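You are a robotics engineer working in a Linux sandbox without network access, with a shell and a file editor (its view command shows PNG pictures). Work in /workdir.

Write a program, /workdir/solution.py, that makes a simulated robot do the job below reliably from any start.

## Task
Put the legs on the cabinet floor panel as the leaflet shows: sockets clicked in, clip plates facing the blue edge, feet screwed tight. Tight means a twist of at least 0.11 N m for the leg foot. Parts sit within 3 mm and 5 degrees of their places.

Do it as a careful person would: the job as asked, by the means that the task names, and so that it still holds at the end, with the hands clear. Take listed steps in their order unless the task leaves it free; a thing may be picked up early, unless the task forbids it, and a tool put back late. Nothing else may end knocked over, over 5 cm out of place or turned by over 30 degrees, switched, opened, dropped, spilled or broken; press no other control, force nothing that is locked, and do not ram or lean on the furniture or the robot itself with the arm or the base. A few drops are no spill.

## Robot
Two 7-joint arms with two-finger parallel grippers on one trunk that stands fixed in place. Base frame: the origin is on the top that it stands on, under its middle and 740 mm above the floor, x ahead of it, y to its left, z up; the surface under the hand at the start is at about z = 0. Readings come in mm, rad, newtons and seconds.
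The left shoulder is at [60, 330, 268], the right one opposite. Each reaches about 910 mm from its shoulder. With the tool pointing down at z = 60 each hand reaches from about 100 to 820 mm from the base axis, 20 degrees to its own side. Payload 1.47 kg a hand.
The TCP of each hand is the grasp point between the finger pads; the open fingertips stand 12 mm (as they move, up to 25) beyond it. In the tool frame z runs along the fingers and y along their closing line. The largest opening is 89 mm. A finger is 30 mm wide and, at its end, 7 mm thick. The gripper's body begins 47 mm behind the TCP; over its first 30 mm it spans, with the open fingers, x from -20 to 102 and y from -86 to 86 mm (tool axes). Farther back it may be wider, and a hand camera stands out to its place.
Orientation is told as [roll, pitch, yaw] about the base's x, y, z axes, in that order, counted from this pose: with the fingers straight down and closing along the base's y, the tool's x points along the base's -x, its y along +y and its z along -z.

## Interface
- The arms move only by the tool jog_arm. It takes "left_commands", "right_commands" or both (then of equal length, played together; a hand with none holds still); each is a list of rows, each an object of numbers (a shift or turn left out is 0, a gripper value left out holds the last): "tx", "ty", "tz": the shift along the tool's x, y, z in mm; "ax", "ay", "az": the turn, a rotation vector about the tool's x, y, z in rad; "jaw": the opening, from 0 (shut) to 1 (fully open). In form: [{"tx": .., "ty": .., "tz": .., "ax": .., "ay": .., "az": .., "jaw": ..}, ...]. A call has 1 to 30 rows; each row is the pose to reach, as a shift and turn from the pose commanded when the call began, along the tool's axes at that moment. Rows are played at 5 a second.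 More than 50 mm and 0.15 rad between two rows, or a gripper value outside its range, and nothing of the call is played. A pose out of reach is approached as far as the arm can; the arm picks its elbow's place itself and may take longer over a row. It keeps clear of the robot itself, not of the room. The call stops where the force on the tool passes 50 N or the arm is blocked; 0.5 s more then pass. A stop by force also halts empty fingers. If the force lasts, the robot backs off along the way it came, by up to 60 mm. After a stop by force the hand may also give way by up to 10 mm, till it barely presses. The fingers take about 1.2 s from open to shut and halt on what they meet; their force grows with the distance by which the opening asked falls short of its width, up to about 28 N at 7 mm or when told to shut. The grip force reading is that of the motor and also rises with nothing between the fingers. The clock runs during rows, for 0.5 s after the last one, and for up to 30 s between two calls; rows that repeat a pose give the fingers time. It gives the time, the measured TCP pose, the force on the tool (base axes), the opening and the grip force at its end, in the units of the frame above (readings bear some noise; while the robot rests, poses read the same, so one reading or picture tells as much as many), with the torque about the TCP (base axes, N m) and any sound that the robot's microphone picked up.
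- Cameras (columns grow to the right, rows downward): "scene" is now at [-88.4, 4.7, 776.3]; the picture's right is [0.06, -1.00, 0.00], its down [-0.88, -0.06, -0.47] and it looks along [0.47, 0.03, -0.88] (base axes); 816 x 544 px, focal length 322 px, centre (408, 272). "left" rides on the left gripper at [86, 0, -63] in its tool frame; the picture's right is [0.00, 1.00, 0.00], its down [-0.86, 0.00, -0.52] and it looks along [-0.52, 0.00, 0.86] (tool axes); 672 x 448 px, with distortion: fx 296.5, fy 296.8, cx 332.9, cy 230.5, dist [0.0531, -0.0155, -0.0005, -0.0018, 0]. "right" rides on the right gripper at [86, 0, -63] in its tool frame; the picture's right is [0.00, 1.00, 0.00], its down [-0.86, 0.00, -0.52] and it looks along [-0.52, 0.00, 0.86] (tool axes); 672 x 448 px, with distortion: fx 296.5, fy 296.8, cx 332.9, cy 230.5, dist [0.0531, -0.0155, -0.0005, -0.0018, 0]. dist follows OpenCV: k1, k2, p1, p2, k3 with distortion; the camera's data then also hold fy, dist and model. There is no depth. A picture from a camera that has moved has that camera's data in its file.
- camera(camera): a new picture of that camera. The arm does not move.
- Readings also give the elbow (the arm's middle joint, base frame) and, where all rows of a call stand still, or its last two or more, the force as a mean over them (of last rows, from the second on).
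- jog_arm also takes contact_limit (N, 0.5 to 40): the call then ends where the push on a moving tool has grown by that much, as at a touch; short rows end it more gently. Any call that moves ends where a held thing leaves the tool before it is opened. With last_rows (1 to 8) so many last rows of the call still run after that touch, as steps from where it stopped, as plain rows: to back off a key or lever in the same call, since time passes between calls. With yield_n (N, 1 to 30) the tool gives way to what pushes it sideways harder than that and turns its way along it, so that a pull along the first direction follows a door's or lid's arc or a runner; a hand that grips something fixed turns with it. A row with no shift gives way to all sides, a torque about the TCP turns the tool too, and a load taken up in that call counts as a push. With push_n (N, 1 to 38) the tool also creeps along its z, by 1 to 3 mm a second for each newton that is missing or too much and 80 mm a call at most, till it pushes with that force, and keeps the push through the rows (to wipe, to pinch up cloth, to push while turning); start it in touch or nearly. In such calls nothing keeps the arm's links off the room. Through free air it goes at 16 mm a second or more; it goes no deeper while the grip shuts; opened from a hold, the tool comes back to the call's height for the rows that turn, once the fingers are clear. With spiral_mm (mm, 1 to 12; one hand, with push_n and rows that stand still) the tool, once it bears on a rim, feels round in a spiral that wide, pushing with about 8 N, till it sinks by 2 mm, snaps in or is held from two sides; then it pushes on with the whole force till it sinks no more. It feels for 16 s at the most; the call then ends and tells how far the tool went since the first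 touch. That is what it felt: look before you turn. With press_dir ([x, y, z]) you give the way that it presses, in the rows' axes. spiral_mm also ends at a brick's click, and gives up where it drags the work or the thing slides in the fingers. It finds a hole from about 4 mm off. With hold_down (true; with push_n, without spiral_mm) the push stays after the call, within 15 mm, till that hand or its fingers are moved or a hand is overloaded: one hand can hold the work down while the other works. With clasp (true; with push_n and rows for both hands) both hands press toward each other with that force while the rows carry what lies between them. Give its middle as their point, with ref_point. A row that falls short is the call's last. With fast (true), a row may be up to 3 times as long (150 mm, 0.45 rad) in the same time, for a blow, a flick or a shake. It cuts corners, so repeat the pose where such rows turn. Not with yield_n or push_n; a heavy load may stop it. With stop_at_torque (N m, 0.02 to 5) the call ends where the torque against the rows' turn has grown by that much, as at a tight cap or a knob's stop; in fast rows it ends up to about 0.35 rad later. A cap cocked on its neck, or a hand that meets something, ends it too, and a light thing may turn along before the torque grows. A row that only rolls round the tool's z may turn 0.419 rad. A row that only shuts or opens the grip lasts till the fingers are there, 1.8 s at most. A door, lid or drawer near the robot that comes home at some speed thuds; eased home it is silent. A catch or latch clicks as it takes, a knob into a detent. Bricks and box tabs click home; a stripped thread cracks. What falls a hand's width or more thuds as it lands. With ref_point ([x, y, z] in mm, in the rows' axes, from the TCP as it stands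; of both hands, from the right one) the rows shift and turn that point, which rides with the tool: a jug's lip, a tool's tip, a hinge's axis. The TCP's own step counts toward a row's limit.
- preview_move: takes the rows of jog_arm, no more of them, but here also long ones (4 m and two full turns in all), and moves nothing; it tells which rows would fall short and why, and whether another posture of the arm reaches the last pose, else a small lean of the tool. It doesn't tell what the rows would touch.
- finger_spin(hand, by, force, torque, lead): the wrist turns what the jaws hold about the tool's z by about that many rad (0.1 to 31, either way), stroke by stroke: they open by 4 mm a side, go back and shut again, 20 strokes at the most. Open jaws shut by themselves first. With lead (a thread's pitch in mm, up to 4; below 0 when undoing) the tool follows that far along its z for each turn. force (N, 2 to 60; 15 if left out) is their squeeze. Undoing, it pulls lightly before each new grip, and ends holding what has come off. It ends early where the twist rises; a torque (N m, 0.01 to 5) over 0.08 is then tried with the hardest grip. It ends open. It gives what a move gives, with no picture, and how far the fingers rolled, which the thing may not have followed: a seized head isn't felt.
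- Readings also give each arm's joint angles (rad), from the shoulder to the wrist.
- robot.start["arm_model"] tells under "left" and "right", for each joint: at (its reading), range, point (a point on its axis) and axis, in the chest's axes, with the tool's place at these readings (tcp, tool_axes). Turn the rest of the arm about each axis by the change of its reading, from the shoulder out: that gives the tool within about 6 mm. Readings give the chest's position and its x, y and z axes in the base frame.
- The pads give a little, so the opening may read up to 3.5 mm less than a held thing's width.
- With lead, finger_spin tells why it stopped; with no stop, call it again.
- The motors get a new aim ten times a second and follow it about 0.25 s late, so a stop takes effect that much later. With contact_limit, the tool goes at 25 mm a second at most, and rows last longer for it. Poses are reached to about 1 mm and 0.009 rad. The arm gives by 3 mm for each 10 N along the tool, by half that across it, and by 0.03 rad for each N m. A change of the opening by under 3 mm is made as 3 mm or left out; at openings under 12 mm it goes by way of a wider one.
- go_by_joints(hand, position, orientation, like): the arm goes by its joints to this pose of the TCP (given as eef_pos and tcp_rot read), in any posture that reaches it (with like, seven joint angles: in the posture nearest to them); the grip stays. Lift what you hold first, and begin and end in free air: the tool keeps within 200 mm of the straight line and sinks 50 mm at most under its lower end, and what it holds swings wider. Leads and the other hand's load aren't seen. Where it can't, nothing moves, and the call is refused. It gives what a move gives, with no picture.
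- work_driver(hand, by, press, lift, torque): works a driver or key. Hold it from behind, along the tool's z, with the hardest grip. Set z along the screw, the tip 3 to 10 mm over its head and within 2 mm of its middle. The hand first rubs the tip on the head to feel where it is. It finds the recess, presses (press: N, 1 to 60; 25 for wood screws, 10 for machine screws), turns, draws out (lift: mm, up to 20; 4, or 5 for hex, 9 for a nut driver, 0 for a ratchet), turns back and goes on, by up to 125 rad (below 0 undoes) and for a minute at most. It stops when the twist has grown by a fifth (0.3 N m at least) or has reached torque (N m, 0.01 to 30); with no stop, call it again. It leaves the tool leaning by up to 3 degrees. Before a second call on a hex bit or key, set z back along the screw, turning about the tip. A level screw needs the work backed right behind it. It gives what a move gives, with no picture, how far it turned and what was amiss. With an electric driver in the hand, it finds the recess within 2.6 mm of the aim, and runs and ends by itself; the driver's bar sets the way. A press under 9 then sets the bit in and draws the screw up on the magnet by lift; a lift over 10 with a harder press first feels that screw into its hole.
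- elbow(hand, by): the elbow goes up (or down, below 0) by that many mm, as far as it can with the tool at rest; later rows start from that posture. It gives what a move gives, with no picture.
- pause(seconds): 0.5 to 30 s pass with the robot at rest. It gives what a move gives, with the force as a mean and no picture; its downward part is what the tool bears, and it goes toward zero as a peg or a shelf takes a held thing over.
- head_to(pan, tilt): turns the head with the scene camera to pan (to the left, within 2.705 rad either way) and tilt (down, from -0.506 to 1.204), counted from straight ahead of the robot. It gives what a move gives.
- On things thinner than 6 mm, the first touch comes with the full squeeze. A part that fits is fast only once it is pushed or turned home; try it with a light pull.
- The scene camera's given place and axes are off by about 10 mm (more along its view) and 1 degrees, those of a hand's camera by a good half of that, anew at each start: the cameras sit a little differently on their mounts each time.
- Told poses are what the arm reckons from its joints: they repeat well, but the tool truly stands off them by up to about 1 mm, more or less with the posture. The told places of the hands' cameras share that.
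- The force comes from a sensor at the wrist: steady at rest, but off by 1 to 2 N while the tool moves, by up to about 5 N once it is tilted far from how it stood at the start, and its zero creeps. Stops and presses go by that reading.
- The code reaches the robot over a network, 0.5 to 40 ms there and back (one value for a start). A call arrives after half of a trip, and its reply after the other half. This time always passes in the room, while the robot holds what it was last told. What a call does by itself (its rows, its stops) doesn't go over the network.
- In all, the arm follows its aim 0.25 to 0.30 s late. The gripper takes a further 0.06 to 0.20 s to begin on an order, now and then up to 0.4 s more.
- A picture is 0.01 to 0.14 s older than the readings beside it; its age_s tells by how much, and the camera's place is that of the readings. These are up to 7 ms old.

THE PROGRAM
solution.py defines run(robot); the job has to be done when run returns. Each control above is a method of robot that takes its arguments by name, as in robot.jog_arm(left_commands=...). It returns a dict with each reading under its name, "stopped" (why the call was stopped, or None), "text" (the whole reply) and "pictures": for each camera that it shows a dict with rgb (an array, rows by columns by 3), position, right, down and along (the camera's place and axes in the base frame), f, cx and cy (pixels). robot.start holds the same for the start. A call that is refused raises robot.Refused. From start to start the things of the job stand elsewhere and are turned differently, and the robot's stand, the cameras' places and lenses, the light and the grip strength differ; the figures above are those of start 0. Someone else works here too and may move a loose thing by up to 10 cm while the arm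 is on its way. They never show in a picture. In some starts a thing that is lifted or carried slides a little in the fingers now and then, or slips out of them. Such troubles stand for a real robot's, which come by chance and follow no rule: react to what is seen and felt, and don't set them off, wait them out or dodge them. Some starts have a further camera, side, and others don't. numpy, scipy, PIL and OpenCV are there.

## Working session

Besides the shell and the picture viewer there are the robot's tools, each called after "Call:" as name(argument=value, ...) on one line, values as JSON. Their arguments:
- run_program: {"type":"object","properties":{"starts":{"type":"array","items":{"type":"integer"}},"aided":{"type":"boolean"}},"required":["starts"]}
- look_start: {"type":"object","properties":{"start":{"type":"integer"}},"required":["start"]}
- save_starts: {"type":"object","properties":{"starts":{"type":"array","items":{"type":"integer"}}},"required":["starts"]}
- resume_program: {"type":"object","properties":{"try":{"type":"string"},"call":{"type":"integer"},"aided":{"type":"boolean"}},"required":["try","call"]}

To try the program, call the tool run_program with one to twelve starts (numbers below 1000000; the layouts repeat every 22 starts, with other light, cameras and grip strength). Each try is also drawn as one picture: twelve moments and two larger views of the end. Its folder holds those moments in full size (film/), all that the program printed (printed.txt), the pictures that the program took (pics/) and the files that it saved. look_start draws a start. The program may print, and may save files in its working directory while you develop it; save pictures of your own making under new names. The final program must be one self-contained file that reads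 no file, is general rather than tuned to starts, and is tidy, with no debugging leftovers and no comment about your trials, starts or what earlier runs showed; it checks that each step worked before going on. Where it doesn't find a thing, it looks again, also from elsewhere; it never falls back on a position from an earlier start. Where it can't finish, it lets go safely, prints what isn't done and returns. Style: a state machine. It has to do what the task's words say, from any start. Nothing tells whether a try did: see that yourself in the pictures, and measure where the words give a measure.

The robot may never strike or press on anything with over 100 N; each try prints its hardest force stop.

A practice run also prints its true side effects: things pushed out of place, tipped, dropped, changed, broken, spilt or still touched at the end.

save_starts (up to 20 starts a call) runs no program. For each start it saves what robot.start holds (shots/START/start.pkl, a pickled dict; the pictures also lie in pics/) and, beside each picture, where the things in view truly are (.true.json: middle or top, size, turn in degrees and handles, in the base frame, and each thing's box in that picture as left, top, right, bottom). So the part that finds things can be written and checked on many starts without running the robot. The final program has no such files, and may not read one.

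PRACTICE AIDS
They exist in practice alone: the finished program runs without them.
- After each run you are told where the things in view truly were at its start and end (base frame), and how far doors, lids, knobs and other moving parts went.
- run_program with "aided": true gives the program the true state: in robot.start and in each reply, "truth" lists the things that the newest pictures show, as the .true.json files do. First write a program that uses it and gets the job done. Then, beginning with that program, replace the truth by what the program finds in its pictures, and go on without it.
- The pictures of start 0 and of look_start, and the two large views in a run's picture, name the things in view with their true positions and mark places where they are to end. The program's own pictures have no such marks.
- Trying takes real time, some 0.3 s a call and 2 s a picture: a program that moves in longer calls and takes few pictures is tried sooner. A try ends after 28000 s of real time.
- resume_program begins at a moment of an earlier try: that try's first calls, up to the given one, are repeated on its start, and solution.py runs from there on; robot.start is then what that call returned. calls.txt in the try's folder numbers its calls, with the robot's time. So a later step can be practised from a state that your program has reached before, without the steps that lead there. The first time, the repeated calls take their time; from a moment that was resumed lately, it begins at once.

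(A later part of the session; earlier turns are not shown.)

```bash
cd /workdir && cat src/c_view.py src/e_find.py; cat dev/x41.py dev/debug.py dev/st.sh dev/ln.sh dev/rv.py
```

```text
# ------------------------------------------------------------------------------------ pictures

@dataclass(eq=False)
class Eye:
    """What has been learnt about one hand camera."""
    mount: np.ndarray = field(default_factory=lambda: np.zeros(6))   # shift and turn from the told place
    gain: np.ndarray = field(default_factory=lambda: np.full(3, 1 / 150))   # brings the panel to PANEL_COLOUR


PANEL_COLOUR = np.array([1.17, 1.04, 0.82])
TABLE_COLOUR = np.array([0.78, 0.62, 0.48])


def ramp(values, low, high):
    return np.clip((values - low) / (high - low), 0, 1)


def sample(image, pixels, outside=0.0):
    return map_coordinates(image, [pixels[..., 1], pixels[..., 0]], order=1, cval=outside)


def paint(mask, pixels, value=1):
    """Fill the convex hull of the pixels."""
    hull = cv2.convexHull(np.round(np.clip(pixels, -4000, 4000) * 16).astype(np.int32))
    cv2.fillConvexPoly(mask, hull, value, shift=4)


class View:
    """A picture of a hand camera with its geometry and its colour classes."""

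    def __init__(self, picture, eye, tool, opening):
        self.rgb, self.eye, self.tool, self.opening = picture["rgb"], eye, tool, opening
        u, _, v = np.linalg.svd(np.array([picture["right"], picture["down"], picture["along"]]).T)
        self.told = frame(picture["position"], u @ v)
        self.focal = np.array([picture["f"], picture.get("fy", picture["f"])])
        self.middle = np.array([picture["cx"], picture["cy"]]) - 0.5
        self.lens = picture.get("dist", (0, 0, 0, 0, 0))
        self.refresh()

    def aim(self, mount):
        pose = self.told @ frame(mount[:3], turn(mount[3:6]))
        self.centre, self.axes = pose[:3, 3], pose[:3, :3]
        return self

    def refresh(self):
        """Take over the eye's present calibration."""
        self.aim(self.eye.mount)
        image = cv2.GaussianBlur(self.rgb.astype(np.float32), (0, 0), 0.6) * self.eye.gain.astype(np.float32)
        self.bright = image.mean(2)
        self.warm = image[..., 0] - image[..., 2]
        self.wood = ramp(cv2.GaussianBlur(self.warm, (0, 0), 0.6) / np.maximum(self.bright, 0.34), 0.2, 0.28)
        weight = cv2.blur(self.wood, (81, 81)) + 0.03
        tone = self.bright * weight / (cv2.blur(self.wood * np.minimum(self.bright, 0.65), (81, 81)) + 0.03 * 0.55)
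        self.light = (1 - self.wood) * ramp(tone, 0.6, 0.8)
        self.dark = (1 - self.wood) * (1 - ramp(tone, 0.8, 1.05))
        self.fingers = self.cover([apply(self.tool, piece) for piece in finger_pieces(self.opening)], 4)

    def distort(self, plane):
        k1, k2, p1, p2, k3 = self.lens
        x, y = plane[..., 0], plane[..., 1]
        rr = np.minimum(x * x + y * y, 2.6)
        scale = 1 + rr * (k1 + rr * (k2 + rr * k3))
        return np.stack([x * scale + 2 * p1 * x * y + p2 * (rr + 2 * x * x),
                         y * scale + p1 * (rr + 2 * y * y) + 2 * p2 * x * y], -1)

    def project(self, points):
        local = (points - self.centre) @ self.axes
        return self.distort(local[..., :2] / np.maximum(local[..., 2:], 1)) * self.focal + self.middle

    def on_level(self, pixels, height):
        """Where the rays of these pixels meet a level plane."""
        bent = (pixels - self.middle) / self.focal
        plane = bent.copy()
        for _ in range(5):
            plane += bent - self.distort(plane)
        rays = np.concatenate([plane, np.ones_like(plane[..., :1])], -1) @ self.axes.T
        return self.centre + rays * (height - self.centre[2]) / np.minimum(rays[..., 2:], -1e-3)

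    def cover(self, pieces, margin=0):
        """Mask of the pixels that these convex pieces cover."""
        mask = np.zeros(self.bright.shape, np.uint8)
        for piece in pieces:
            ahead = piece[(piece - self.centre) @ self.axes[:, 2] > 15]
            if len(ahead) > 2:
                paint(mask, self.project(ahead))
        return cv2.dilate(mask, np.ones((2 * margin + 1,) * 2, np.uint8)) if margin else mask

    def shows(self, pixels, hidden=None):
        """Which of the pixels lie in the picture and are not hidden."""
        rows, columns = self.bright.shape
        u, v = np.round(pixels[..., 0]).astype(int), np.round(pixels[..., 1]).astype(int)
        inside = (u >= 4) & (u < columns - 4) & (v >= 4) & (v < rows - 4)
        hidden = self.fingers if hidden is None else hidden
        return inside & (hidden[np.clip(v, 0, rows - 1), np.clip(u, 0, columns - 1)] == 0)

    def colours(self, points):
        """The raw colours at those of the points that are shown."""
        pixels = self.project(points)
        u, v = np.round(pixels[self.shows(pixels)]).astype(int).T
        return self.rgb[v, u].astype(float)

    def find_edges(self, image, pixels, normals, reach):
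        """For each pixel, the offset along its normal at which the image rises most, and that rise."""
        steps = np.arange(-reach - 1, reach + 1.01, 0.5)
        along = np.stack([-normals[:, 1], normals[:, 0]], 1)[:, None]
        line = pixels[:, None] + normals[:, None] * steps[:, None]
        profile = sum(sample(image, line + along * k) for k in (-1, 0, 1)) / 3
        rise, steps = profile[:, 4:] - profile[:, :-4], steps[2:-2]
        peak = (rise * (1 - 0.4 * (steps / reach) ** 2)).argmax(1)
        top = rise[np.arange(len(peak)), peak]
        weight = np.clip(rise - 0.7 * top[:, None], 0, None) * (np.abs(steps - steps[peak, None]) < 2.1)
        offsets = (weight * steps).sum(1) / np.maximum(weight.sum(1), 1e-9)
        return offsets, np.where((peak > 0) & (peak < len(steps) - 1), top, 0.0)


class Grid:
    """A square patch of the table top, cut into cells."""

    def __init__(self, middle, half, cell):
        steps = np.arange(-half, half + cell / 2, cell)
        self.cell = cell
        self.points = np.stack(np.meshgrid(middle[0] + steps, middle[1] + steps, [0.0], indexing="ij"), -1)[:, :, 0]

    def read(self, view, image, height, hidden=None):
        """The image as it lies on a level plane, and where it is seen."""
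        pixels = view.project(self.points + UP * height).astype(np.float32)
        return cv2.remap(image, pixels, None, cv2.INTER_LINEAR), view.shows(pixels, hidden).astype(np.float32)


# ------------------------------------------------------------------------------- finding parts

def outline(view, pieces, pose, hidden):
    """Points on the silhouette of these pieces, with their pixels and outward normals."""
    points, normals, hulls = [], [], []
    for piece in pieces:
        pixels = view.project(apply(pose, piece))
        order = cv2.convexHull(pixels.astype(np.float32), returnPoints=False)[:, 0]
        sides = np.roll(pixels[order], -1, 0) - pixels[order]
        outward = unit(sides[:, ::-1] * (1, -1))
        hulls.append((outward, (outward * pixels[order]).sum(1)))
        lengths = np.r_[0, np.cumsum(np.linalg.norm(sides, axis=1))]
        at = np.interp(np.arange(1, lengths[-1], max(2.5, lengths[-1] / 150)), lengths, np.arange(len(lengths)))
        side, share = at.astype(int), (at % 1)[:, None]
        points.append(piece[order[side]] * (1 - share) + piece[np.roll(order, -1)[side]] * share)
        normals.append(outward[side])
    points, normals = np.vstack(points), np.vstack(normals)
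    pixels = view.project(apply(pose, points))
    free = np.all([((pixels + normals * step) @ outward.T - levels).max(1) > 0
                   for outward, levels in hulls for step in (0.5, 2.5)], 0)
    shown = free & view.shows(pixels, hidden)
    return points[shown], pixels[shown], normals[shown], shown.sum() / max(free.sum(), 1)


def match_outline(view, hidden, kind, pose, reach):
    """Points of the outline, their normals, how far along those an edge was found and how sharp it is."""
    points, pixels, normals, shown = outline(view, kind.pieces, pose, hidden)
    offsets, rise = view.find_edges(view.warm + kind.darkness * view.bright, pixels, normals, reach)
    return points, normals, (pixels * normals).sum(1) + offsets, rise, shown


def fit_part(looks, kind, pose, pivot, spread, reaches=(8, 5, 3, 2.5)):
    """Move a pose till the part's outline lies on edges; the score is high where it does, with no wood inside.

    A look is a view with the mask of what is hidden in it. The pose shifts and turns in the pivot
    frame; spread tells how far it may be off along each of the six freedoms."""
    spread, values, local = np.array(spread, float), np.zeros(6), inverse(pivot) @ pose

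    def moved(v):
        return pivot @ frame(v[:3] * spread[:3], turn(v[3:] * spread[3:])) @ local

    def misses(v):
        at = moved(v)
        return np.concatenate([(view.project(apply(at, points)) * normals).sum(1) - found
                               for (view, _), (points, normals, found, _, _) in zip(looks, matches)])

    for reach in reaches:
        matches = [match_outline(view, hidden, kind, moved(values), reach) for view, hidden in looks]
        rise, shown = np.concatenate([match[3] for match in matches]), np.mean([match[4] for match in matches])
        if len(rise) < 12:
            return Part(kind, pose, 0.0, shown, np.inf)
        strength, miss = ramp(rise, 0.02, max(0.05, 0.6 * np.median(rise))), misses(values)
        slopes = np.stack([(misses(values + 0.01 * step) - miss) / 0.01 for step in np.eye(6)], 1)
        change = np.zeros(6)
        for scale in reach * np.array([1, 0.5, 0.25, 0.2, 0.2]):
            weight = 0.5 * strength / (1 + ((miss + slopes @ change) / scale) ** 2)
            change = -np.linalg.solve((slopes.T * weight) @ slopes + np.eye(6), slopes.T @ (weight * miss) + values)
        values = values + change
    pose, agreement = moved(values), np.mean(strength * ramp(-np.abs(misses(values)), -1.6, -0.8))
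    not_wood = np.mean([mean_at(view, 1 - view.wood, apply(pose, kind.inner), view.fingers) for view, _ in looks])
    return Part(kind, pose, agreement * not_wood * ramp(shown, 0.1, 0.25), shown,
                np.linalg.norm(pose[:3, 3] - looks[0][0].centre) / max(shown, 0.05))


def ranked(parts):
    return sorted(parts, key=lambda part: -part.score)


def mean_at(view, image, points, hidden):
    """The image's mean at these sets of points; it shrinks where few of a set are shown."""
    pixels = view.project(points)
    shown = view.shows(pixels, hidden)
    return (sample(image, pixels) * shown).sum(-1) / np.maximum(shown.sum(-1), 0.35 * shown.shape[-1])


def right_tone(view, kind, marks, hidden):
    return ramp(mean_at(view, view.dark if kind.darkness > 0 else view.light, marks, hidden), 0.4, 0.8)


def likeness(view, kind, places, axes, hidden):
    """How well the colours agree with a part of this kind at each of these places."""
    not_wood = mean_at(view, 1 - view.wood, places[:, None] + kind.inner @ axes.T, hidden)
    return not_wood * right_tone(view, kind, places[:, None] + kind.marks @ axes.T, hidden)


def propose(view, kind, spots, hidden):
    """Poses, standing on some of these spots, at which the colours agree with the kind."""
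    if kind is CLIP:
        spots = spots[mean_at(view, view.light, spots[:, None] + circle(22, 19, 12), hidden) > 0.4]
        spots = spots[mean_at(view, view.light, spots[:, None] + circle(5, 10, 5), hidden) < 0.4]
        yaws = np.arange(0, 360, 10) * DEG
    else:
        spots = spots[mean_at(view, 1 - view.wood, spots[:, None] + kind.inner[::7], hidden) > 0.6]
        yaws = [0.0]
    if not len(spots):
        return []
    scores = np.stack([likeness(view, kind, spots, rot_z(yaw), hidden) for yaw in yaws], 1)
    best, poses = scores.max(1), []
    while best.max() > (0.5 if kind is CLIP else 0.7) and len(poses) < 12:
        index = best.argmax()
        near = np.linalg.norm(spots - spots[index], axis=1) < 18
        poses.append(frame(spots[near & (best > best[index] - 0.02)].mean(0), rot_z(yaws[scores[index].argmax()])))
        best[near] = 0
    return poses


def fit_resting(view, kind, pose, hidden):
    """Fit a part that rests on the table or the panel; a standing leg may lean on something."""
    looks, upright = [(view, hidden)], stands(pose)
    twist = 0 if upright and kind in (SOCKET, FOOT) else 0.3
    fit = fit_part(looks, kind, pose, frame(apply(pose, UP * kind.height / 2)), (8, 8, 0, 0, 0, twist))
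    if kind is LEG and upright and fit.score < 0.6:
        leaning = fit_part(looks, kind, pose, pose, (8, 8, 0, 0.05, 0.05, twist))
        if leaning.score > fit.score + 0.15:
            at_grip = apply(leaning.pose, UP * (LEG.tips + 12))
            return replace(leaning, pose=frame((*at_grip[:2], pose[2, 3]), rot_z(yaw_of(leaning.pose))))
    return fit


def find_parts(view, spots, hidden):
    """The parts that this view shows standing on any of the spots."""
    guesses = [fit_resting(view, kind, pose, hidden) for kind in KINDS for pose in propose(view, kind, spots, hidden)]
    for part in guesses:
        part.score *= right_tone(view, part.kind, apply(part.pose, part.kind.marks), hidden) * ramp(part.shown, 0.2, 0.45)
    parts, taken = [], np.zeros(hidden.shape, np.uint8)
    for part in ranked(guesses):
        cover = view.cover(part.pieces())
        if part.score > 0.5 and (cover & taken).sum() < 0.5 * cover.sum():
            parts.append(part)
            taken |= cover
    return parts


def square_yaw(view, pose, hidden):
    """The pose of a socket, turned so that its axes run along the sides of its square hole."""
    patch = block(np.arange(9, 17.1, 0.5), np.linspace(-9, 9, 13), (SOCKET.height,))
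    pixels = view.project(np.stack([apply(pose, patch @ rot_z(yaw).T) for yaw in np.arange(360) * DEG]))
    shade = np.log(sample(view.bright, pixels) + 0.05).reshape(360, -1, 13)
    shown = view.shows(pixels, hidden).reshape(360, -1, 13)
    steps = (np.diff(shade, axis=1) * shown[:, 1:] * shown[:, :-1]).mean(2)
    score = (steps ** 2).sum(1).reshape(4, 90).sum(0)
    near = score.argmax() + np.arange(-10, 11)
    weight = np.clip(score[near % 90] - 0.85 * score.max(), 0, None) + 1e-9
    return pose @ frame(axes=rot_z(weight @ near / weight.sum() * DEG))


def find_lumps(looks, spots):
    """Places among the spots on which all the looks that show them agree that something lies."""
    points, votes, seen = spots + UP * 15, 0, 0
    for view, hidden in looks:
        pixels = view.project(points)
        shown = view.shows(pixels, hidden) & (np.linalg.norm(points - view.centre, axis=1) < 1.9 * view.centre[2])
        votes, seen = votes + shown * (1 - sample(view.wood, pixels)), seen + shown
    filled, lumps = spots[(votes > 0.8 * seen) & (seen > 1)][:3000], []
    while len(filled):
        apart = np.linalg.norm(filled[:, None, :2] - filled[:, :2], axis=-1)
        core = apart[(apart < 25).sum(1).argmax()]
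        if (core < 25).sum() < 22:
            break
        lump = filled[core < 25].mean(0)
        for _ in range(3):
            lump = filled[np.linalg.norm(filled - lump, axis=1) < 55].mean(0)
        lumps.append(lump)
        filled = filled[(np.linalg.norm(filled - lump, axis=1) > 55) & (core > 25)]
    return lumps


def fit_fallen(looks, kind, near, backdrop):
    """Fit a part that lies in any way, somewhere near this place; the backdrop is not wood, but no part either."""
    discount = 0.15 if kind is CLIP else 0.6
    images = [(view, np.where(hidden, 0.7, 1 - view.wood - discount * view.light * view.cover(backdrop, 6)))
              for view, hidden in looks]
    images = [(view, cv2.GaussianBlur(image, (0, 0), 3)) for view, image in images]
    spots = block(np.arange(-42, 43, 7), np.arange(-42, 43, 7), (0, PANEL_TOP / 2, PANEL_TOP)) + (*near[:2], 0)

    def guess(axes):
        pose = kind.resting(axes, np.zeros(3))
        points = spots[:, None] + apply(pose, kind.corners[::len(kind.corners) // 40])
        scores = np.mean([sample(image, view.project(points), 0.7).mean(-1) for view, image in images], 0)
        return Part(kind, shifted(pose, spots[scores.argmax()]), scores.max())

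    def fit(part, reaches, spin=0):
        pose = part.pose @ frame(axes=rot_z(spin * DEG))
        return fit_part(looks, kind, pose, frame(part.middle()), (10, 10, 8, 0.2, 0.2, 0.2), reaches)

    rough = []
    for lie in kind.falls:
        yaws = np.arange(0, 360 if kind is CLIP or abs(lie[2, 2]) < 0.99 else 1, 20) * DEG
        rough += [fit(part, (14, 8, 5)) for part in ranked(guess(rot_z(yaw) @ lie) for yaw in yaws)[:10]]
    return ranked(fit(part, (8, 5, 3, 2.5), spin) for part in ranked(rough)[:4]
                  for spin in ((0, 30, 60) if kind is LEG else (0,)))[0]



_rng = [None]; _plan = {}; _carries = Counter()
_fly = Arm.fly
def fly(self, pose):
    if self.load and CUR[0] == 'aim':
        if _rng[0] is None:
            _rng[0] = np.random.default_rng(int(abs(self.robot.start['left_eef_pos'][0] * 10) + self.room.panel[0, 3] * 1000))
            for kind in KINDS: _plan[kind] = _rng[0].integers(kind.count)
        kind = self.load.kind
        if _plan[kind] == len([p for p in self.room.parts if p.kind is kind and p.done]):
            _plan[kind] = -1
            a, b = self.read('joint angles'), posture(self.hand, pose)
            mid = tool_pose(self.hand, a + (b - a) * min(1, _rng[0].uniform(0.3, 1.2)))
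            _fly(self, mid if posture(self.hand, mid) is not None else pose)
            dbg('PRINT injected drop', kind.name, _r(self.pose()[:3, 3]))
            d = _rng[0].uniform(-8, 8, 3) * (1, 1, 0)
            self.play([dict(row(d * k), jaw=(self.width + 14) / 89) for k in (1, 2, 3)])
            self.play([row((0, 0, 0))] * 3)
            self.grip(0)
    _fly(self, pose)
Arm.fly = fly


# ---- dev only
import pickle, time, traceback
LOG = []
TRUTH = {}
def _r(a, n=1): return np.round(np.asarray(a, float), n).tolist()
def _p(pose): return f"{_r(pose[:3,3])} {_r(turn_vector(pose[:3,:3])/DEG)}"
def _held(pose): 
    R = pose[:3,:3]; return f"{_r(pose[:3,3],2)} ax{_r(R[:2,2]/DEG)} yaw{np.arctan2(R[1,0],R[0,0])/DEG:.1f}"
_print = print
_file = open('debug.txt', 'w')
def dbg(*a): _print(*a, file=_file, flush=True)
def print(*a): _print(*a); dbg('PRINT', *a)
def _wrap(cls, name, after=None, before=None):
    f = getattr(cls, name)
    def g(self, *a, **k):
        if before: before(self, *a, **k)
        r = f(self, *a, **k)
        if after: after(self, r, *a, **k)
        return r
    g.__name__ = name
    setattr(cls, name, g)
_n = [0]
_real_call = Arm.call
def _call(self, control, **k):
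    _n[0] += 1
    self.readings['heard'] = None
    try: return _real_call(self, control, **k)
    finally:
        r = self.readings
        opts = {a: b for a, b in k.items() if not a.endswith('commands') and a not in ('hand', 'position', 'orientation', 'like', 'ref_point', 'press_dir')}
        rows = k.get(self.hand + '_commands')
        dbg(f"   {_n[0]} t{r['t']:.0f} {self.hand[0]} {control[:3]}{len(rows) if rows else ''} {' '.join(f'{a[:4]}{b}' for a, b in opts.items())} {_s(self.read('eef_pos'))} {_s(self.read('tcp_rot')/DEG)} F{_s(self.wrench()[:3])} T{_s(self.wrench()[3:],2)} op{self.opening()}", (r.get('stopped') or '')[:110], r.get('heard') or '')
def _s(a, n=1): return '[' + ' '.join(f'{x:.{n}f}' for x in a) + ']'
Arm.call = _call
def _look(self, v):
    _n[0] += 1
    LOG.append(dict(n=_n[0], hand=self.hand, tool=v.tool, opening=v.opening, mount=self.eye.mount.copy(), gain=self.eye.gain.copy(), state=CUR[0],
                    load=self.load and (self.load.kind.name, self.load.pose.copy()), panel=self.room and self.room.panel,
                    parts=self.room and [(p.kind.name, p.pose.copy(), p.hole, p.score) for p in self.room.parts], standing=self.room and self.room.standing, rim=self.room and self.room.rim))
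    dbg(f"   {_n[0]} look")
_wrap(Arm, 'look', _look)
CUR = ['']
def _state(name):
    def before(self):
        CUR[0] = name
        dbg(f"== {name} cpu{time.process_time():.0f}", *( (self.arm.hand, self.part.kind.name, _r(self.part.pose[:3,3]), 'hole', self.hole, f'lean {self.grip.lean/DEG:.0f} room {self.grip.room:.0f} op {self.grip.opening}') if name == 'pick' else ()))
        if name == 'choose': dbg('  loose', [(p.kind.name[0], *_r(p.pose[:2,3], 0), round(float(p.score), 1), *(['?'] * bool(p.doubtful)), *([f't{tilt_of(p.pose)/DEG:.0f}'] * (not stands(p.pose)))) for p in self.room.loose()])
    _wrap(Job, name, before=before)
for _name in 'survey calibrate_closely choose search inspect pick put_down aim insert click screw let_go check recover finish start_thread trim regrip'.split(): _state(_name)
_ml = Job.measure_load
def _measure_load(self, view):
    before = self.arm.load.pose.copy(); _ml(self, view)
    dbg(f"  load {self.arm.load.kind.name} s{self.arm.load.score:.2f} in tool {_held(self.arm.load.pose)} moved {_p(inverse(before) @ self.arm.load.pose)}")
Job.measure_load = _measure_load
_wrap(Job, 'measure_fitted', lambda self, r, view, motion, part: dbg(f"  fitted {part.kind.name} {part.hole} s{r.score:.2f} off {_p(inverse(motion @ part.pose) @ r.pose)}"))
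_rp = refit_panel
def refit_panel(view, panel, near, hidden):
    r = _rp(view, panel, near, hidden); dbg('  panel', _r(apply(r @ inverse(panel), near) - near, 2), round(wrap(yaw_of(r) - yaw_of(panel)) / DEG, 2)); return r
_run = run
def run(robot):
    try: _run(robot)
    except Exception: print(traceback.format_exc())
    finally: pickle.dump(LOG, open('views.pkl', 'wb'))
#!/bin/sh
# states of a try from a line on: st.sh tag first count
grep -n "^==\|PRINT" /workdir/runs/$1/debug.txt | awk -F: -v a=$2 '$1>=a' | head -${3:-40} | sed -e 's/ cpu[0-9]*//' -e 's/== //' -e 's/PRINT Setback//' | cut -c1-100 | tr '\n' '|'; echo
#!/bin/sh
sed -n "$2,$3p" /workdir/runs/$1/debug.txt | grep -v " look$" | sed -e 's/ T\[[^]]*\]//' -e 's/^ *//' -e 's/: the force on the tool changed.*/ touch/' | cut -c1-${4:-150}
"""Rebuild the views of a try from views.pkl and pics/."""
from sv import *
K={k.name:k for k in S.KINDS}
def run_dir(tag): return glob.glob(f'/workdir/runs/{tag}')[0]
class Try:
    def __init__(s,tag):
        s.d=run_dir(tag); s.log=pickle.load(open(s.d+'/views.pkl','rb'))
        fs=[f for f in sorted(glob.glob(s.d+'/pics/*.png'),key=lambda f:int(f.split('/')[-1].split('_')[0])) if '/000_' not in f and 'scene' not in f]
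        assert len(fs)==len(s.log),(len(fs),len(s.log))
        for f,l in zip(fs,s.log): l['file']=f
        s.by={l['n']:l for l in s.log}
    def view(s,n,final=False):
        l=s.by[n]; m=[x for x in s.log if x['hand']==l['hand']][-1] if final else l
        v=S.View(data.loadpic(l['file']),S.Eye(m['mount'].copy(),m['gain'].copy()),l['tool'],l['opening']); v.l=l; return v
    def room(s,n):
        l=s.by[n]; r=S.Room.__new__(S.Room); r.panel=l['panel']; r.standing=l['standing']; r.rim=l['rim']
        r.parts=[S.Part(K[p[0]],p[1],p[3],1,300,p[2]) for p in l['parts']]
        spots=S.Grid((350,0),900,4).points.reshape(-1,3); r.spots=spots[r.beyond_rim(spots)<-12]; r.spots[:,2]=r.level(r.spots)
        board=S.apply(r.panel,S.block((-140,140),(-200,200),(0,19))); r.fixed=[S.Solid(c) for c in r.standing+[board]]
        return r
def draw(v,kind,pose,hid,w=110,size=440,gamma=.6):
    pts,px,n,sh=S.outline(v,kind.pieces,pose,hid); c=v.project(S.apply(pose,[0,0,kind.height/2])).astype(int); x0,y0=np.clip(c-w,0,np.array([672,448])-2*w)
    im=cv2.resize((255*(v.rgb[y0:y0+2*w,x0:x0+2*w,::-1]/255.)**gamma).astype(np.uint8),(size,size),interpolation=cv2.INTER_CUBIC); s=size/2/w
    for p in px: cv2.circle(im,tuple((((p-[x0,y0]+.5)*s-.5)*16).astype(int).tolist()),14,(0,255,0),-1,cv2.LINE_AA,4)
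    return im
def label(im,t):
    cv2.putText(im,t,(4,16),0,.5,(0,0,0),3); cv2.putText(im,t,(4,16),0,.5,(255,255,255),1); return im
def sheet(ims,name,cols=4):
    ims=ims+[ims[0]*0]*(-len(ims)%cols)
    cv2.imwrite(f'/workdir/view/{name}.png',np.vstack([np.hstack(ims[i:i+cols]) for i in range(0,len(ims),cols)]))
```

```bash
cd /workdir && ls runs | grep 029; for s in 18 19 20 33; do echo "--- $s"; grep -n "injected" runs/029_start$s/debug.txt | cut -c1-100; wc -l runs/029_start$s/debug.txt; done; sh dev/st.sh 029_start18 1 70
```

```text
029_start16
029_start17
029_start18
029_start19
029_start20
029_start21
029_start33
029_start34
--- 18
573 runs/029_start18/debug.txt
--- 19
219:PRINT injected drop socket [432.1, 183.4, 195.2]
526 runs/029_start19/debug.txt
--- 20
254:PRINT injected drop socket [445.2, 111.6, 190.9]
444:PRINT injected drop leg [290.9, -173.0, 220.4]
1021 runs/029_start20/debug.txt
--- 33
66:PRINT injected drop socket [178.2, 25.8, 191.6]
390:PRINT injected drop leg [236.4, 349.3, 229.0]
810 runs/029_start33/debug.txt
1:survey|26:calibrate_closely|50:choose|52:pick right socket [226.0, -145.4, 0.0] hole 1 lean 0 room 17 op 60|65:aim|72:insert|76:click|79:let_go|84:check|88:choose|90:pick right socket [130.0, -176.2, 0.0] hole 0 lean 30 room 17 op 60|104:aim|107:: the socket slipped out of the fingers|108:recover|112:search|135:choose|137:inspect|147:choose|149:pick left socket [144.6, 177.8, 52.6] hole None lean 10 room 17 op 71|165:put_down|168:: go_by_joints was refused: it found no way there; nothing moved|169:recover|171:put_down|174:: go_by_joints was refused: it found no way there; nothing moved|175:recover|177:put_down|187:choose|189:inspect|200:choose|204:pick right socket [284.4, 98.3, 49.9] hole None lean 30 room 17 op 71|218:put_down|229:choose|231:inspect|233::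 the right arm has no free way|234:recover|239:choose|241:inspect|243:: the right arm has no free way|244:recover|249:choose|251:inspect|253:: the right arm has no free way|254:recover|259:choose|261:inspect|263:: the right arm has no free way|264:recover|268:choose|270:inspect|272:: the right arm has no free way|273:recover|277:choose|279:inspect|281:: the right arm has no free way|282:recover|286:choose|288:inspect|290:: the right arm has no free way|291:recover|295:choose|297:inspect|299:: the right arm has no free way|300:recover|304:choose|306:inspect|308:: the right arm has no free way|309:recover|313:choose|315:inspect|317:: the right arm has no free way|
```

```bash
cd /workdir && sh dev/ln.sh 029_start18 100 252 170; ls runs/029_start18 runs/029_start18/film | head -40
```

```text
82 t137 r jog1  [137.5 -166.7 45.1] [-0.1 -30.0 -130.0] F[-0.4 -0.0 0.2] op46.0  
83 t138 r jog5  [161.7 -139.0 135.5] [-0.1 -30.1 -130.0] F[-0.2 -0.1 -0.5] op46.0  
load socket s0.84 in tool [11.48, -0.18, 45.6] ax[-28.8, -0.0] yaw54.0 moved [-0.4, -0.1, -0.1] [0.1, -0.1, -0.0]
== aim cpu20
85 t140 r jog5  [161.6 -139.2 245.2] [0.0 -30.0 -130.0] F[-0.3 -0.0 -0.5] op46.0  
86 t143 r go_  [243.4 184.1 179.4] [-0.1 -30.3 140.0] F[-0.3 -0.2 -0.1] op15.6 stopped (right hand): the held thing left the tool; the commanded pose is now the measured 
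PRINT Setback: the socket slipped out of the fingers
== recover cpu20
87 t144 r jog1  [243.4 184.1 179.4] [-0.1 -30.3 140.0] F[-0.4 -0.1 -0.2] op27.6  
88 t146 r jog5  [243.5 184.4 240.3] [-0.2 -30.2 140.0] F[-0.3 -0.2 -0.2] op27.6  
89 t148 r jog1  [243.5 184.4 240.1] [-0.1 -30.2 140.0] F[-0.5 -0.1 -0.2] op88.8  
== search cpu20
90 t148 r jog1  [243.5 184.4 240.1] [-0.1 -30.2 140.0] F[-0.4 -0.3 -0.2] op88.8  
91 t151 r go_  [293.7 -465.0 350.3] [-0.1 0.0 149.8] F[-0.4 -0.1 -0.2] op88.8  
92 t152 l go_  [310.7 629.1 400.0] [0.2 27.9 -129.9] F[-2.0 -0.4 -0.1] op88.8  
94 t155 l go_  [443.9 398.0 399.9] [0.0 28.2 -169.9] F[-1.2 0.4 -0.4] op88.8  
96 t156 l go_  [397.3 134.8 399.8] [0.1 28.0 150.0] F[-0.6 0.6 -0.5] op88.8  
98 t158 l go_  [225.3 -22.7 399.6] [0.1 28.2 115.2] F[0.2 0.8 -0.5] op88.8  
100 t161 l go_  [293.8 465.4 349.7] [0.0 0.2 -149.8] F[-0.2 -0.1 0.0] op88.8  
102 t162 r go_  [310.8 -628.2 400.0] [0.1 27.7 130.1] F[-0.5 -0.2 -0.3] op88.8  
104 t165 r go_  [443.9 -398.0 399.9] [0.1 27.8 169.8] F[-0.3 0.1 -0.3] op88.8  
106 t166 r go_  [397.1 -135.1 399.9] [0.0 27.9 -150.1] F[-0.1 -0.1 -0.2] op88.8  
108 t168 r go_  [225.7 22.8 399.6] [-0.2 27.9 -115.1] F[-0.3 -0.0 -0.5] op88.8  
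110 t171 r go_  [294.0 -465.6 350.2] [0.1 0.0 150.0] F[-0.2 0.1 0.0] op88.8  
== choose cpu25
loose [('f', 440.0, 384.0, 1.0), ('f', 137.0, 470.0, 1.0), ('l', 306.0, 486.0, 0.9), ('c', 229.0, 420.0, 0.8), ('l', 322.0, 382.0, 0.8), ('f', 320.0, -381.0, 1.0), ('l', 
== inspect cpu25
112 t176 l jog1  [294.4 465.0 349.9] [-0.1 0.2 -150.0] F[-0.1 -0.1 -0.2] op88.8  
113 t179 l go_  [149.2 144.8 171.6] [0.0 -15.0 102.2] F[-1.1 -0.5 -0.6] op88.8  
115 t180 l jog1  [149.7 145.2 171.4] [0.1 -14.9 102.3] F[-1.1 -0.3 -0.3] op88.8  
116 t182 l go_  [177.8 188.8 171.3] [0.1 -15.3 -167.6] F[0.1 -0.1 -0.3] op88.8  
118 t183 l jog1  [177.8 188.7 171.3] [0.1 -15.2 -167.8] F[0.2 0.0 -0.1] op88.8  
119 t186 l go_  [73.5 165.5 157.8] [-0.1 -30.0 12.3] F[-1.3 0.1 -0.4] op88.8  
== choose cpu32
loose [('f', 440.0, 384.0, 1.0), ('f', 137.0, 470.0, 1.0), ('l', 306.0, 486.0, 0.9), ('c', 229.0, 420.0, 0.8), ('l', 322.0, 382.0, 0.8), ('f', 320.0, -381.0, 1.0), ('l', 
== pick cpu33 left socket [144.6, 177.8, 52.6] hole None lean 10 room 17 op 71
121 t194 l jog1  [73.5 165.7 157.5] [0.0 -29.8 12.3] F[-1.5 0.5 -0.6] op70.8  
122 t196 l jog1  [73.1 164.8 183.2] [0.0 -29.8 12.3] F[-1.7 0.6 -0.3] op70.8  
123 t198 l go_  [152.1 160.5 146.6] [0.1 -9.9 114.2] F[-1.1 -0.1 -0.4] op70.8  
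125 t201 l jog3 cont8 [147.6 171.4 83.5] [0.0 -10.1 111.8] F[-0.6 0.0 -0.1] op70.8  
127 t202 l jog1  [146.9 169.9 81.9] [-0.5 -10.1 111.9] F[-0.8 -0.2 -0.1] op70.8  
128 t203 l jog2  [148.5 170.0 82.2] [-0.5 -10.0 111.9] F[-0.7 -0.1 -0.2] op70.8  
129 t204 l jog2  [147.4 169.6 81.9] [-0.5 -10.0 111.9] F[-0.6 -0.2 -0.2] op70.8  
130 t205 l jog2  [147.4 170.8 82.0] [-0.5 -10.0 111.9] F[-0.7 -0.3 -0.1] op70.8  
131 t207 l jog9 cont6 [145.1 176.4 48.9] [-0.5 -10.0 111.9] F[-0.1 0.0 -0.3] op70.8  
132 t209 l jog1  [145.1 176.4 49.0] [-0.5 -10.0 111.9] F[-0.1 0.0 0.0] op57.6  
133 t210 l jog5  [149.4 164.8 147.5] [-0.5 -10.1 111.9] F[-0.2 0.5 -0.8] op57.6  
load socket s0.88 in tool [-1.81, -0.95, -3.6] ax[9.4, 0.4] yaw-119.7 moved [0.9, 0.3, -0.3] [-0.0, -0.0, 0.0]
== put_down cpu34
135 t217 l jog3  [149.7 164.5 202.8] [-0.6 -10.0 111.9] F[-0.2 -0.1 0.1] op57.6  
136 t217 l go_  [149.7 164.5 202.8] [-0.6 -10.0 111.9] F[-0.2 -0.1 0.1] op57.6  
PRINT Setback: go_by_joints was refused: it found no way there; nothing moved
== recover cpu39
137 t218 l jog3  [149.4 164.4 239.9] [-0.6 -10.0 111.9] F[-0.1 0.0 -0.5] op57.6  
== put_down cpu39
138 t224 l jog3  [149.6 164.3 295.0] [-0.5 -10.1 111.9] F[0.3 0.1 -0.5] op57.6  
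139 t224 l go_  [149.6 164.3 295.0] [-0.5 -10.1 111.9] F[0.3 0.1 -0.5] op57.6  
PRINT Setback: go_by_joints was refused: it found no way there; nothing moved
== recover cpu45
140 t225 l jog1  [149.7 164.2 295.0] [-0.5 -10.0 111.9] F[0.0 0.1 -0.5] op57.6  
== put_down cpu45
141 t233 l go_  [327.2 18.9 239.1] [-0.4 63.5 -105.2] F[-3.1 0.2 -1.4] op57.6  
142 t240 l jog7 cont8 [240.2 43.9 109.1] [-0.5 63.5 -104.9] F[-3.0 0.5 -1.7] op57.6  
load socket s0.95 in tool [-1.7, -1.01, -2.89] ax[9.5, 0.4] yaw-119.7 moved [0.1, 0.0, 0.7] [-0.1, -0.0, 0.0]
144 t244 l jog5 cont8 [258.1 107.1 76.7] [-0.5 63.5 -105.3] F[-3.0 0.3 -1.7] op57.6  
145 t245 l jog5 cont4 [258.0 107.5 58.3] [-0.5 63.5 -105.4] F[-0.1 0.0 0.1] op57.6  
146 t248 l jog14 cont2.5 [258.0 107.0 50.2] [-0.6 63.5 -105.4] F[-0.2 0.2 0.9] op57.6 stopped in row 10 (left hand) touch
147 t249 l jog1  [258.0 107.0 50.2] [-0.5 63.5 -105.4] F[0.0 0.0 0.3] op69.1  
148 t250 l jog4  [235.2 20.9 94.5] [-0.6 63.5 -105.4] F[-0.3 0.2 0.2] op69.1  
== choose cpu48
loose [('f', 440.0, 384.0, 1.0), ('f', 137.0, 470.0, 1.0), ('l', 306.0, 486.0, 0.9), ('c', 229.0, 420.0, 0.8), ('l', 322.0, 382.0, 0.8), ('f', 320.0, -381.0, 1.0), ('l', 
== inspect cpu48
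149 t252 l jog1  [235.2 20.8 94.5] [-0.5 63.5 -105.4] F[-0.2 0.1 0.4] op88.8  
150 t254 l jog7  [324.5 9.6 225.5] [-0.5 63.4 -105.4] F[0.0 0.0 0.3] op88.8  
151 t258 l go_  [274.3 87.4 181.1] [0.1 -14.9 114.6] F[2.6 -0.2 1.5] op88.8  
153 t259 l jog1  [274.4 87.4 181.0] [0.0 -14.9 114.6] F[2.7 -0.3 1.4] op88.8  
154 t261 l go_  [292.6 135.4 180.5] [0.1 -15.1 -155.4] F[3.7 0.0 1.2] op88.8  
156 t262 l jog1  [292.5 135.5 180.5] [0.1 -15.2 -155.4] F[3.9 -0.1 1.5] op88.8  
157 t266 l go_  [226.2 105.4 181.0] [0.2 -15.1 24.7] F[2.3 0.1 1.3] op88.8  
== choose cpu55
loose [('f', 440.0, 384.0, 1.0), ('f', 137.0, 470.0, 1.0), ('l', 306.0, 486.0, 0.9), ('c', 229.0, 420.0, 0.8), ('l', 322.0, 382.0, 0.8), ('f', 320.0, -381.0, 1.0), ('l', 
159 t273 l jog1  [226.3 105.4 181.0] [0.2 -15.0 24.8] F[2.2 0.1 1.3] op88.8  
160 t276 l go_  [293.8 465.0 349.6] [0.1 0.3 -149.8] F[3.2 0.1 1.4] op88.8  
== pick cpu57 right socket [284.4, 98.3, 49.9] hole None lean 30 room 17 op 71
161 t277 r jog1  [294.4 -465.3 350.2] [0.1 0.0 150.1] F[-0.1 0.1 -0.3] op70.8  
162 t278 r jog1  [294.4 -465.2 375.3] [0.1 0.1 150.1] F[-0.1 0.2 -0.4] op70.8  
163 t280 r go_  [287.4 175.0 167.5] [-1.2 -30.0 -90.4] F[-0.4 0.8 0.2] op70.8  
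164 t282 r jog2 cont8 [288.5 173.8 142.4] [-1.3 -30.0 -91.0] F[-0.3 0.2 -0.2] op70.8  
166 t285 r jog3 cont8 [285.2 143.0 91.7] [-1.3 -30.0 -91.0] F[-0.3 0.7 -0.3] op70.8  
168 t286 r jog1  [285.2 143.0 91.5] [-1.3 -30.0 -91.5] F[-0.2 0.4 -0.2] op70.8  
169 t289 r jog11 cont6 [283.8 122.6 55.9] [-1.3 -30.0 -91.5] F[0.3 0.3 0.2] op70.8  
170 t290 r jog1  [283.8 122.4 55.9] [-1.2 -30.0 -91.5] F[0.1 0.1 0.2] op57.6  
171 t292 r jog6  [286.8 159.8 145.5] [-1.3 -30.0 -91.5] F[0.0 -0.3 -0.6] op57.6  
load socket s0.64 in tool [-19.49, -0.12, 17.12] ax[55.9, -0.1] yaw-0.1 moved [-1.1, 0.1, 0.1] [0.0, 0.0, 0.0]
== put_down cpu57
173 t296 r jog5  [286.4 159.8 255.2] [-1.3 -30.0 -91.5] F[0.0 -0.2 -0.7] op57.6  
174 t301 r go_  [284.7 113.2 168.3] [-0.1 59.3 29.7] F[0.0 -0.2 -0.4] op57.6  
175 t304 r jog3 cont8 [284.8 112.5 112.2] [-0.2 59.3 30.1] F[0.0 -0.2 -0.5] op57.6  
load socket s1.00 in tool [-19.25, -1.29, 15.3] ax[55.9, -0.1] yaw-0.1 moved [-1.7, 1.2, 0.6] [0.0, 0.0, 0.0]
177 t307 r jog4 cont8 [227.2 81.2 73.6] [-0.2 59.3 29.6] F[-0.2 -0.1 -0.6] op57.6  
178 t309 r jog5 cont4 [227.3 81.5 55.2] [-0.1 59.2 29.6] F[0.0 -0.1 0.4] op57.6  
179 t312 r jog14 cont2.5 [227.2 81.5 48.0] [-0.2 59.3 29.6] F[-0.2 -0.3 1.0] op57.6 stopped in row 10 (right hand) touch
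180 t313 r jog1  [227.2 81.5 48.0] [-0.2 59.3 29.6] F[-0.1 -0.1 0.6] op69.1  
181 t314 r jog4  [294.7 119.0 94.5] [-0.4 59.2 29.3] F[0.0 0.1 0.5] op69.1  
== choose cpu60
loose [('f', 440.0, 384.0, 1.0), ('f', 137.0, 470.0, 1.0), ('l', 306.0, 486.0, 0.9), ('c', 229.0, 420.0, 0.8), ('l', 322.0, 382.0, 0.8), ('f', 320.0, -381.0, 1.0), ('l', 
== inspect cpu60
182 t315 r jog1  [294.5 118.9 94.5] [-0.4 59.2 29.3] F[0.1 0.0 0.5] op88.8  
PRINT Setback: the right arm has no free way
== recover cpu60
183 t316 r jog1  [294.5 118.9 94.5] [-0.4 59.2 29.3] F[0.0 0.0 0.5] op88.8  
184 t318 r jog6  [292.9 117.0 154.4] [-0.3 59.2 29.3] F[0.0 -0.1 0.5] op88.8  
185 t322 r jog7 cont8 [354.0 51.8 184.4] [-0.4 59.2 29.3] F[0.0 -0.1 0.4] op88.8  
186 t323 r jog1  [353.9 51.9 184.4] [-0.4 59.2 29.3] F[-0.1 0.0 0.4] op88.8  
== choose cpu60
loose [('f', 440.0, 384.0, 1.0), ('f', 137.0, 470.0, 1.0), ('l', 306.0, 486.0, 0.9), ('c', 229.0, 420.0, 0.8), ('l', 322.0, 382.0, 0.8), ('f', 320.0, -381.0, 1.0), ('l', 
== inspect cpu60
187 t324 r jog1  [353.9 51.9 184.5] [-0.4 59.2 29.3] F[-0.1 0.0 0.5] op88.8  
PRINT Setback: the right arm has no free way
== recover cpu60
188 t325 r jog1  [353.9 51.9 184.5] [-0.4 59.2 29.3] F[0.0 0.0 0.4] op88.8  
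189 t326 r jog4  [352.1 50.4 204.0] [-0.4 59.1 29.3] F[0.0 -0.1 0.5] op88.8  
190 t327 r jog7 cont8 [368.6 29.4 213.8] [-0.4 59.1 29.3] F[-0.5 -0.1 0.7] op88.8  
191 t328 r jog1  [368.6 29.5 214.1] [-0.4 59.1 29.3] F[0.0 -0.2 0.5] op88.8  
== choose cpu60
loose [('f', 440.0, 384.0, 1.0), ('f', 137.0, 470.0, 1.0), ('l', 306.0, 486.0, 0.9), ('c', 229.0, 420.0, 0.8), ('l', 322.0, 382.0, 0.8), ('f', 320.0, -381.0, 1.0), ('l', 
== inspect cpu60
192 t329 r jog1  [368.6 29.5 214.1] [-0.3 59.1 29.3] F[0.1 0.0 0.6] op88.8  
runs/029_start18:
calls.txt
debug.txt
film
film.png
pics
printed.txt
solution.py
views.pkl

runs/029_start18/film:
00_0s.png
01_24s.png
02_50s.png
03_86s.png
04_111s.png
05_132s.png
06_165s.png
07_198s.png
08_254s.png
09_324s.png
10_379s.png
11_446s.png
```

```bash
cd /workdir && sed -n '136,142p' runs/029_start18/calls.txt | cut -c1-600; echo; sh dev/st.sh 029_start19 200 60; sh dev/st.sh 029_start20 430 50; sh dev/st.sh 029_start33 380 50; cat dev/t57.py
```

```text
136 218.0 s jog_arm
137 224.2 s jog_arm
138 225.1 s jog_arm
139 233.1 s go_by_joints
140 239.9 s jog_arm
141 239.9 s camera
142 243.7 s jog_arm

202:choose|204:pick right socket [359.9, 69.2, 19.0] hole 2 lean 0 room 17 op 60|216:aim|219:PRINT injected drop socket [432.1, 183.4, 195.2]|223:: the socket slipped out of the fingers|224:recover|227:search|250:choose|252:inspect|263:choose|265:search|269:: the right arm did not arrive: stopped (right hand): the arm was blocked; the commanded pose is|270:recover|274:choose|276:search|299:choose|301:inspect|312:choose|314:search|338:choose|340:search|361:choose|363:search|384:choose|386:search|407:choose|409:search|430:choose|432:search|453:choose|455:search|476:choose|478:search|499:choose|501:search|522:choose|524:search|525:finish|526:PRINT Not done: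 socket 3, leg 1, leg 2, leg 3, leg 4, clip 1, clip 2, foot 1, foot 2, foot 3, fo|
441:aim|444:PRINT injected drop leg [290.9, -173.0, 220.4]|448:: the leg slipped out of the fingers|449:recover|452:search|475:choose|477:inspect|490:choose|492:pick right leg [649.1, -427.6, 0.0] hole 1 lean 0 room 17 op 52|507:aim|515:insert|520:let_go|523:check|527:choose|531:pick left leg [439.0, 360.0, 0.0] hole 0 lean 0 room 17 op 52|543:aim|551:insert|557:let_go|561:check|565:choose|567:pick left leg [474.5, 254.3, 0.0] hole 2 lean 0 room 17 op 52|579:aim|585:insert|592:let_go|596:check|600:choose|602:search|625:choose|627:inspect|640:choose|642:search|665:choose|667:inspect|678:choose|680:search|704:choose|706:inspect|717:choose|719:inspect|733:choose|735:search|759:choose|761:inspect|774:choose|776:search|799:choose|801:inspect|812:choose|814:search|838:choose|
387:aim|390:PRINT injected drop leg [236.4, 349.3, 229.0]|394:: the leg slipped out of the fingers|395:recover|398:search|421:choose|423:inspect|436:choose|438:inspect|449:choose|451:pick left leg [382.7, 615.3, 0.0] hole 0 lean 30 room 17 op 52|466:aim|474:insert|477:let_go|481:check|485:choose|487:pick left leg [322.9, -237.6, 0.0] hole 2 lean 0 room 17 op 52|499:aim|507:insert|512:let_go|516:check|520:choose|524:pick right leg [54.3, -204.1, 0.0] hole None lean 20 room 17 op 52|539:put_down|550:choose|552:pick right leg [259.7, 169.3, 19.0] hole 1 lean 0 room 17 op 52|565:aim|573:insert|587:let_go|592:check|596:choose|598:search|622:choose|624:search|645:choose|647:search|668:choose|670:search|691:choose|693:search|714:choose|716:search|737:choose|739:search|760:choose|762:search|783:choose|785:search|806:choose|808:search|
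from rv import *
from t14 import Fake
from collections import Counter
def job_at(T,n):
    room=T.room(n); J=S.Job(Fake()); J.room=room
    for p in room.parts: p.done=p.hole is not None
    for a in J.arms: a.room=room
    return J
def reasons(J,part):
    G=S.grips_around(part); print('grips',len(G))
    for arm in J.arms:
        c=Counter()
        for g in G:
            g=S.replace(g,opening=g.width+7); pose=part.pose@g.pose
            if arm.hand_gaps([pose],g.opening,[part])[0]<=1.5: c['hand']+=1
            elif S.posture(arm.hand,pose) is None: c['ik']+=1
            elif arm.gaps([pose]+S.line(pose,S.backed(pose,S.HOVER),20),g.opening,[part]).min()<=1.5: c['approach']+=1
            elif not S.grip_is_free(arm,part,g): c['lift']+=1
            elif not S.grip_is_reached(arm,part,g): c['route']+=1
            else: c['ok']+=1
        print(arm.hand,dict(c),'best hand gap',max(arm.hand_gaps([part.pose@g.pose for g in G],g.width+7,[part]).max() for g in G[:1]).round(1))
if __name__=='__main__':
    for tag in sys.argv[1:]:
        T=Try(tag); J=job_at(T,T.log[-1]['n'])
        for p in J.room.loose():
            if not S.stands(p.pose): print(tag,p.kind.name,p.middle().round()); reasons(J,p)
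```

```bash
cd /workdir/dev && time python3 t57.py 029_start19 029_start20 029_start33; sh ln.sh 029_start19 250 275 200; cat t56.py
```

```text
029_start19 socket [ 74. -34.  27.]
grips 249
left {'hand': 239, 'approach': 10} best hand gap 3.5
right {'hand': 239, 'ik': 10} best hand gap 3.5
029_start33 leg [ 94. 179.  19.]
grips 190
left {'hand': 190} best hand gap -3.4
right {'hand': 190} best hand gap -3.4
== choose cpu29
loose [('f', 239.0, 534.0, 1.0), ('f', 267.0, 446.0, 1.0), ('l', 571.0, 420.0, 0.9), ('l', 347.0, 326.0, 1.0), ('c', 71.0, 224.0, 0.9), ('l', 263.0, -151.0, 0.8), ('f', 407.0, -206.0, 1.0), ('c', 180.
== inspect cpu29
194 t292 r jog1  [293.9 -464.5 350.3] [-0.3 0.1 150.1] F[-0.1 -0.1 0.0] op88.8  
195 t296 r go_  [82.3 0.2 152.5] [0.1 -14.8 -122.8] F[-0.1 0.3 -0.3] op88.8  
197 t297 r jog1  [82.8 0.5 152.7] [0.0 -14.8 -122.9] F[-0.2 0.5 -0.3] op88.8  
198 t299 r go_  [93.5 -49.6 152.5] [0.1 -15.0 147.3] F[0.0 -0.0 -0.1] op88.8  
200 t300 r jog1  [93.5 -49.5 152.5] [0.1 -15.0 147.3] F[0.1 -0.0 -0.2] op88.8  
201 t303 r go_  [74.0 -76.9 173.5] [-0.1 20.2 -77.8] F[0.1 -0.5 0.0] op88.8  
202 t305 r jog1 cont8 [73.5 -77.1 150.0] [-0.2 19.6 -77.9] F[0.1 -0.4 0.1] op88.8  
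== choose cpu36
loose [('f', 239.0, 534.0, 1.0), ('f', 267.0, 446.0, 1.0), ('l', 571.0, 420.0, 0.9), ('l', 347.0, 326.0, 1.0), ('c', 71.0, 224.0, 0.9), ('l', 263.0, -151.0, 0.8), ('f', 407.0, -206.0, 1.0), ('c', 180.
== search cpu36
204 t312 r jog1  [73.5 -77.2 149.7] [-0.2 19.6 -77.9] F[0.2 -0.8 0.0] op88.8  
205 t312 r jog1  [73.1 -76.8 174.4] [-0.1 19.6 -77.9] F[0.4 -0.6 -0.5] op88.5  
206 t314 r go_  [123.0 -82.0 193.0] [-1.0 18.3 -90.7] F[-0.1 -0.6 0.0] op88.8 stopped (right hand): the arm was blocked; the commanded pose is now the measured one 
PRINT Setback: the right arm did not arrive: stopped (right hand): the arm was blocked; the commanded pose is now the measured one
== recover cpu36
207 t315 r jog1  [123.1 -82.0 193.0] [-0.9 18.3 -90.6] F[-0.2 -0.6 0.1] op88.8  
208 t316 r jog4  [122.5 -82.5 239.5] [-1.0 18.2 -90.5] F[-0.2 -0.7 -0.2] op88.8  
209 t317 r jog1  [122.4 -82.4 239.6] [-1.0 18.2 -90.5] F[0.0 -0.6 -0.3] op88.8  
== choose cpu36
loose [('f', 239.0, 534.0, 1.0), ('f', 267.0, 446.0, 1.0), ('l', 571.0, 420.0, 0.9), ('l', 347.0, 326.0, 1.0), ('c', 71.0, 224.0, 0.9), ('l', 263.0, -151.0, 0.8), ('f', 407.0, -206.0, 1.0), ('c', 180.
from rv import *
ims=[]
for tag in sys.argv[1:]:
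    T=Try(tag); L=[l for l in T.log if l['state']=='inspect'][-3:]
    for l in L:
        v=T.view(l['n']); im=(255*(v.rgb[:,:,::-1]/255.)**.7).astype(np.uint8)
        ims.append(label(np.ascontiguousarray(im[40:400,106:566]),f"{tag[9:]} {l['n']}"))
sheet(ims,'a',3)
real	0m1.884s
user	0m2.262s
sys	0m0.113s
```

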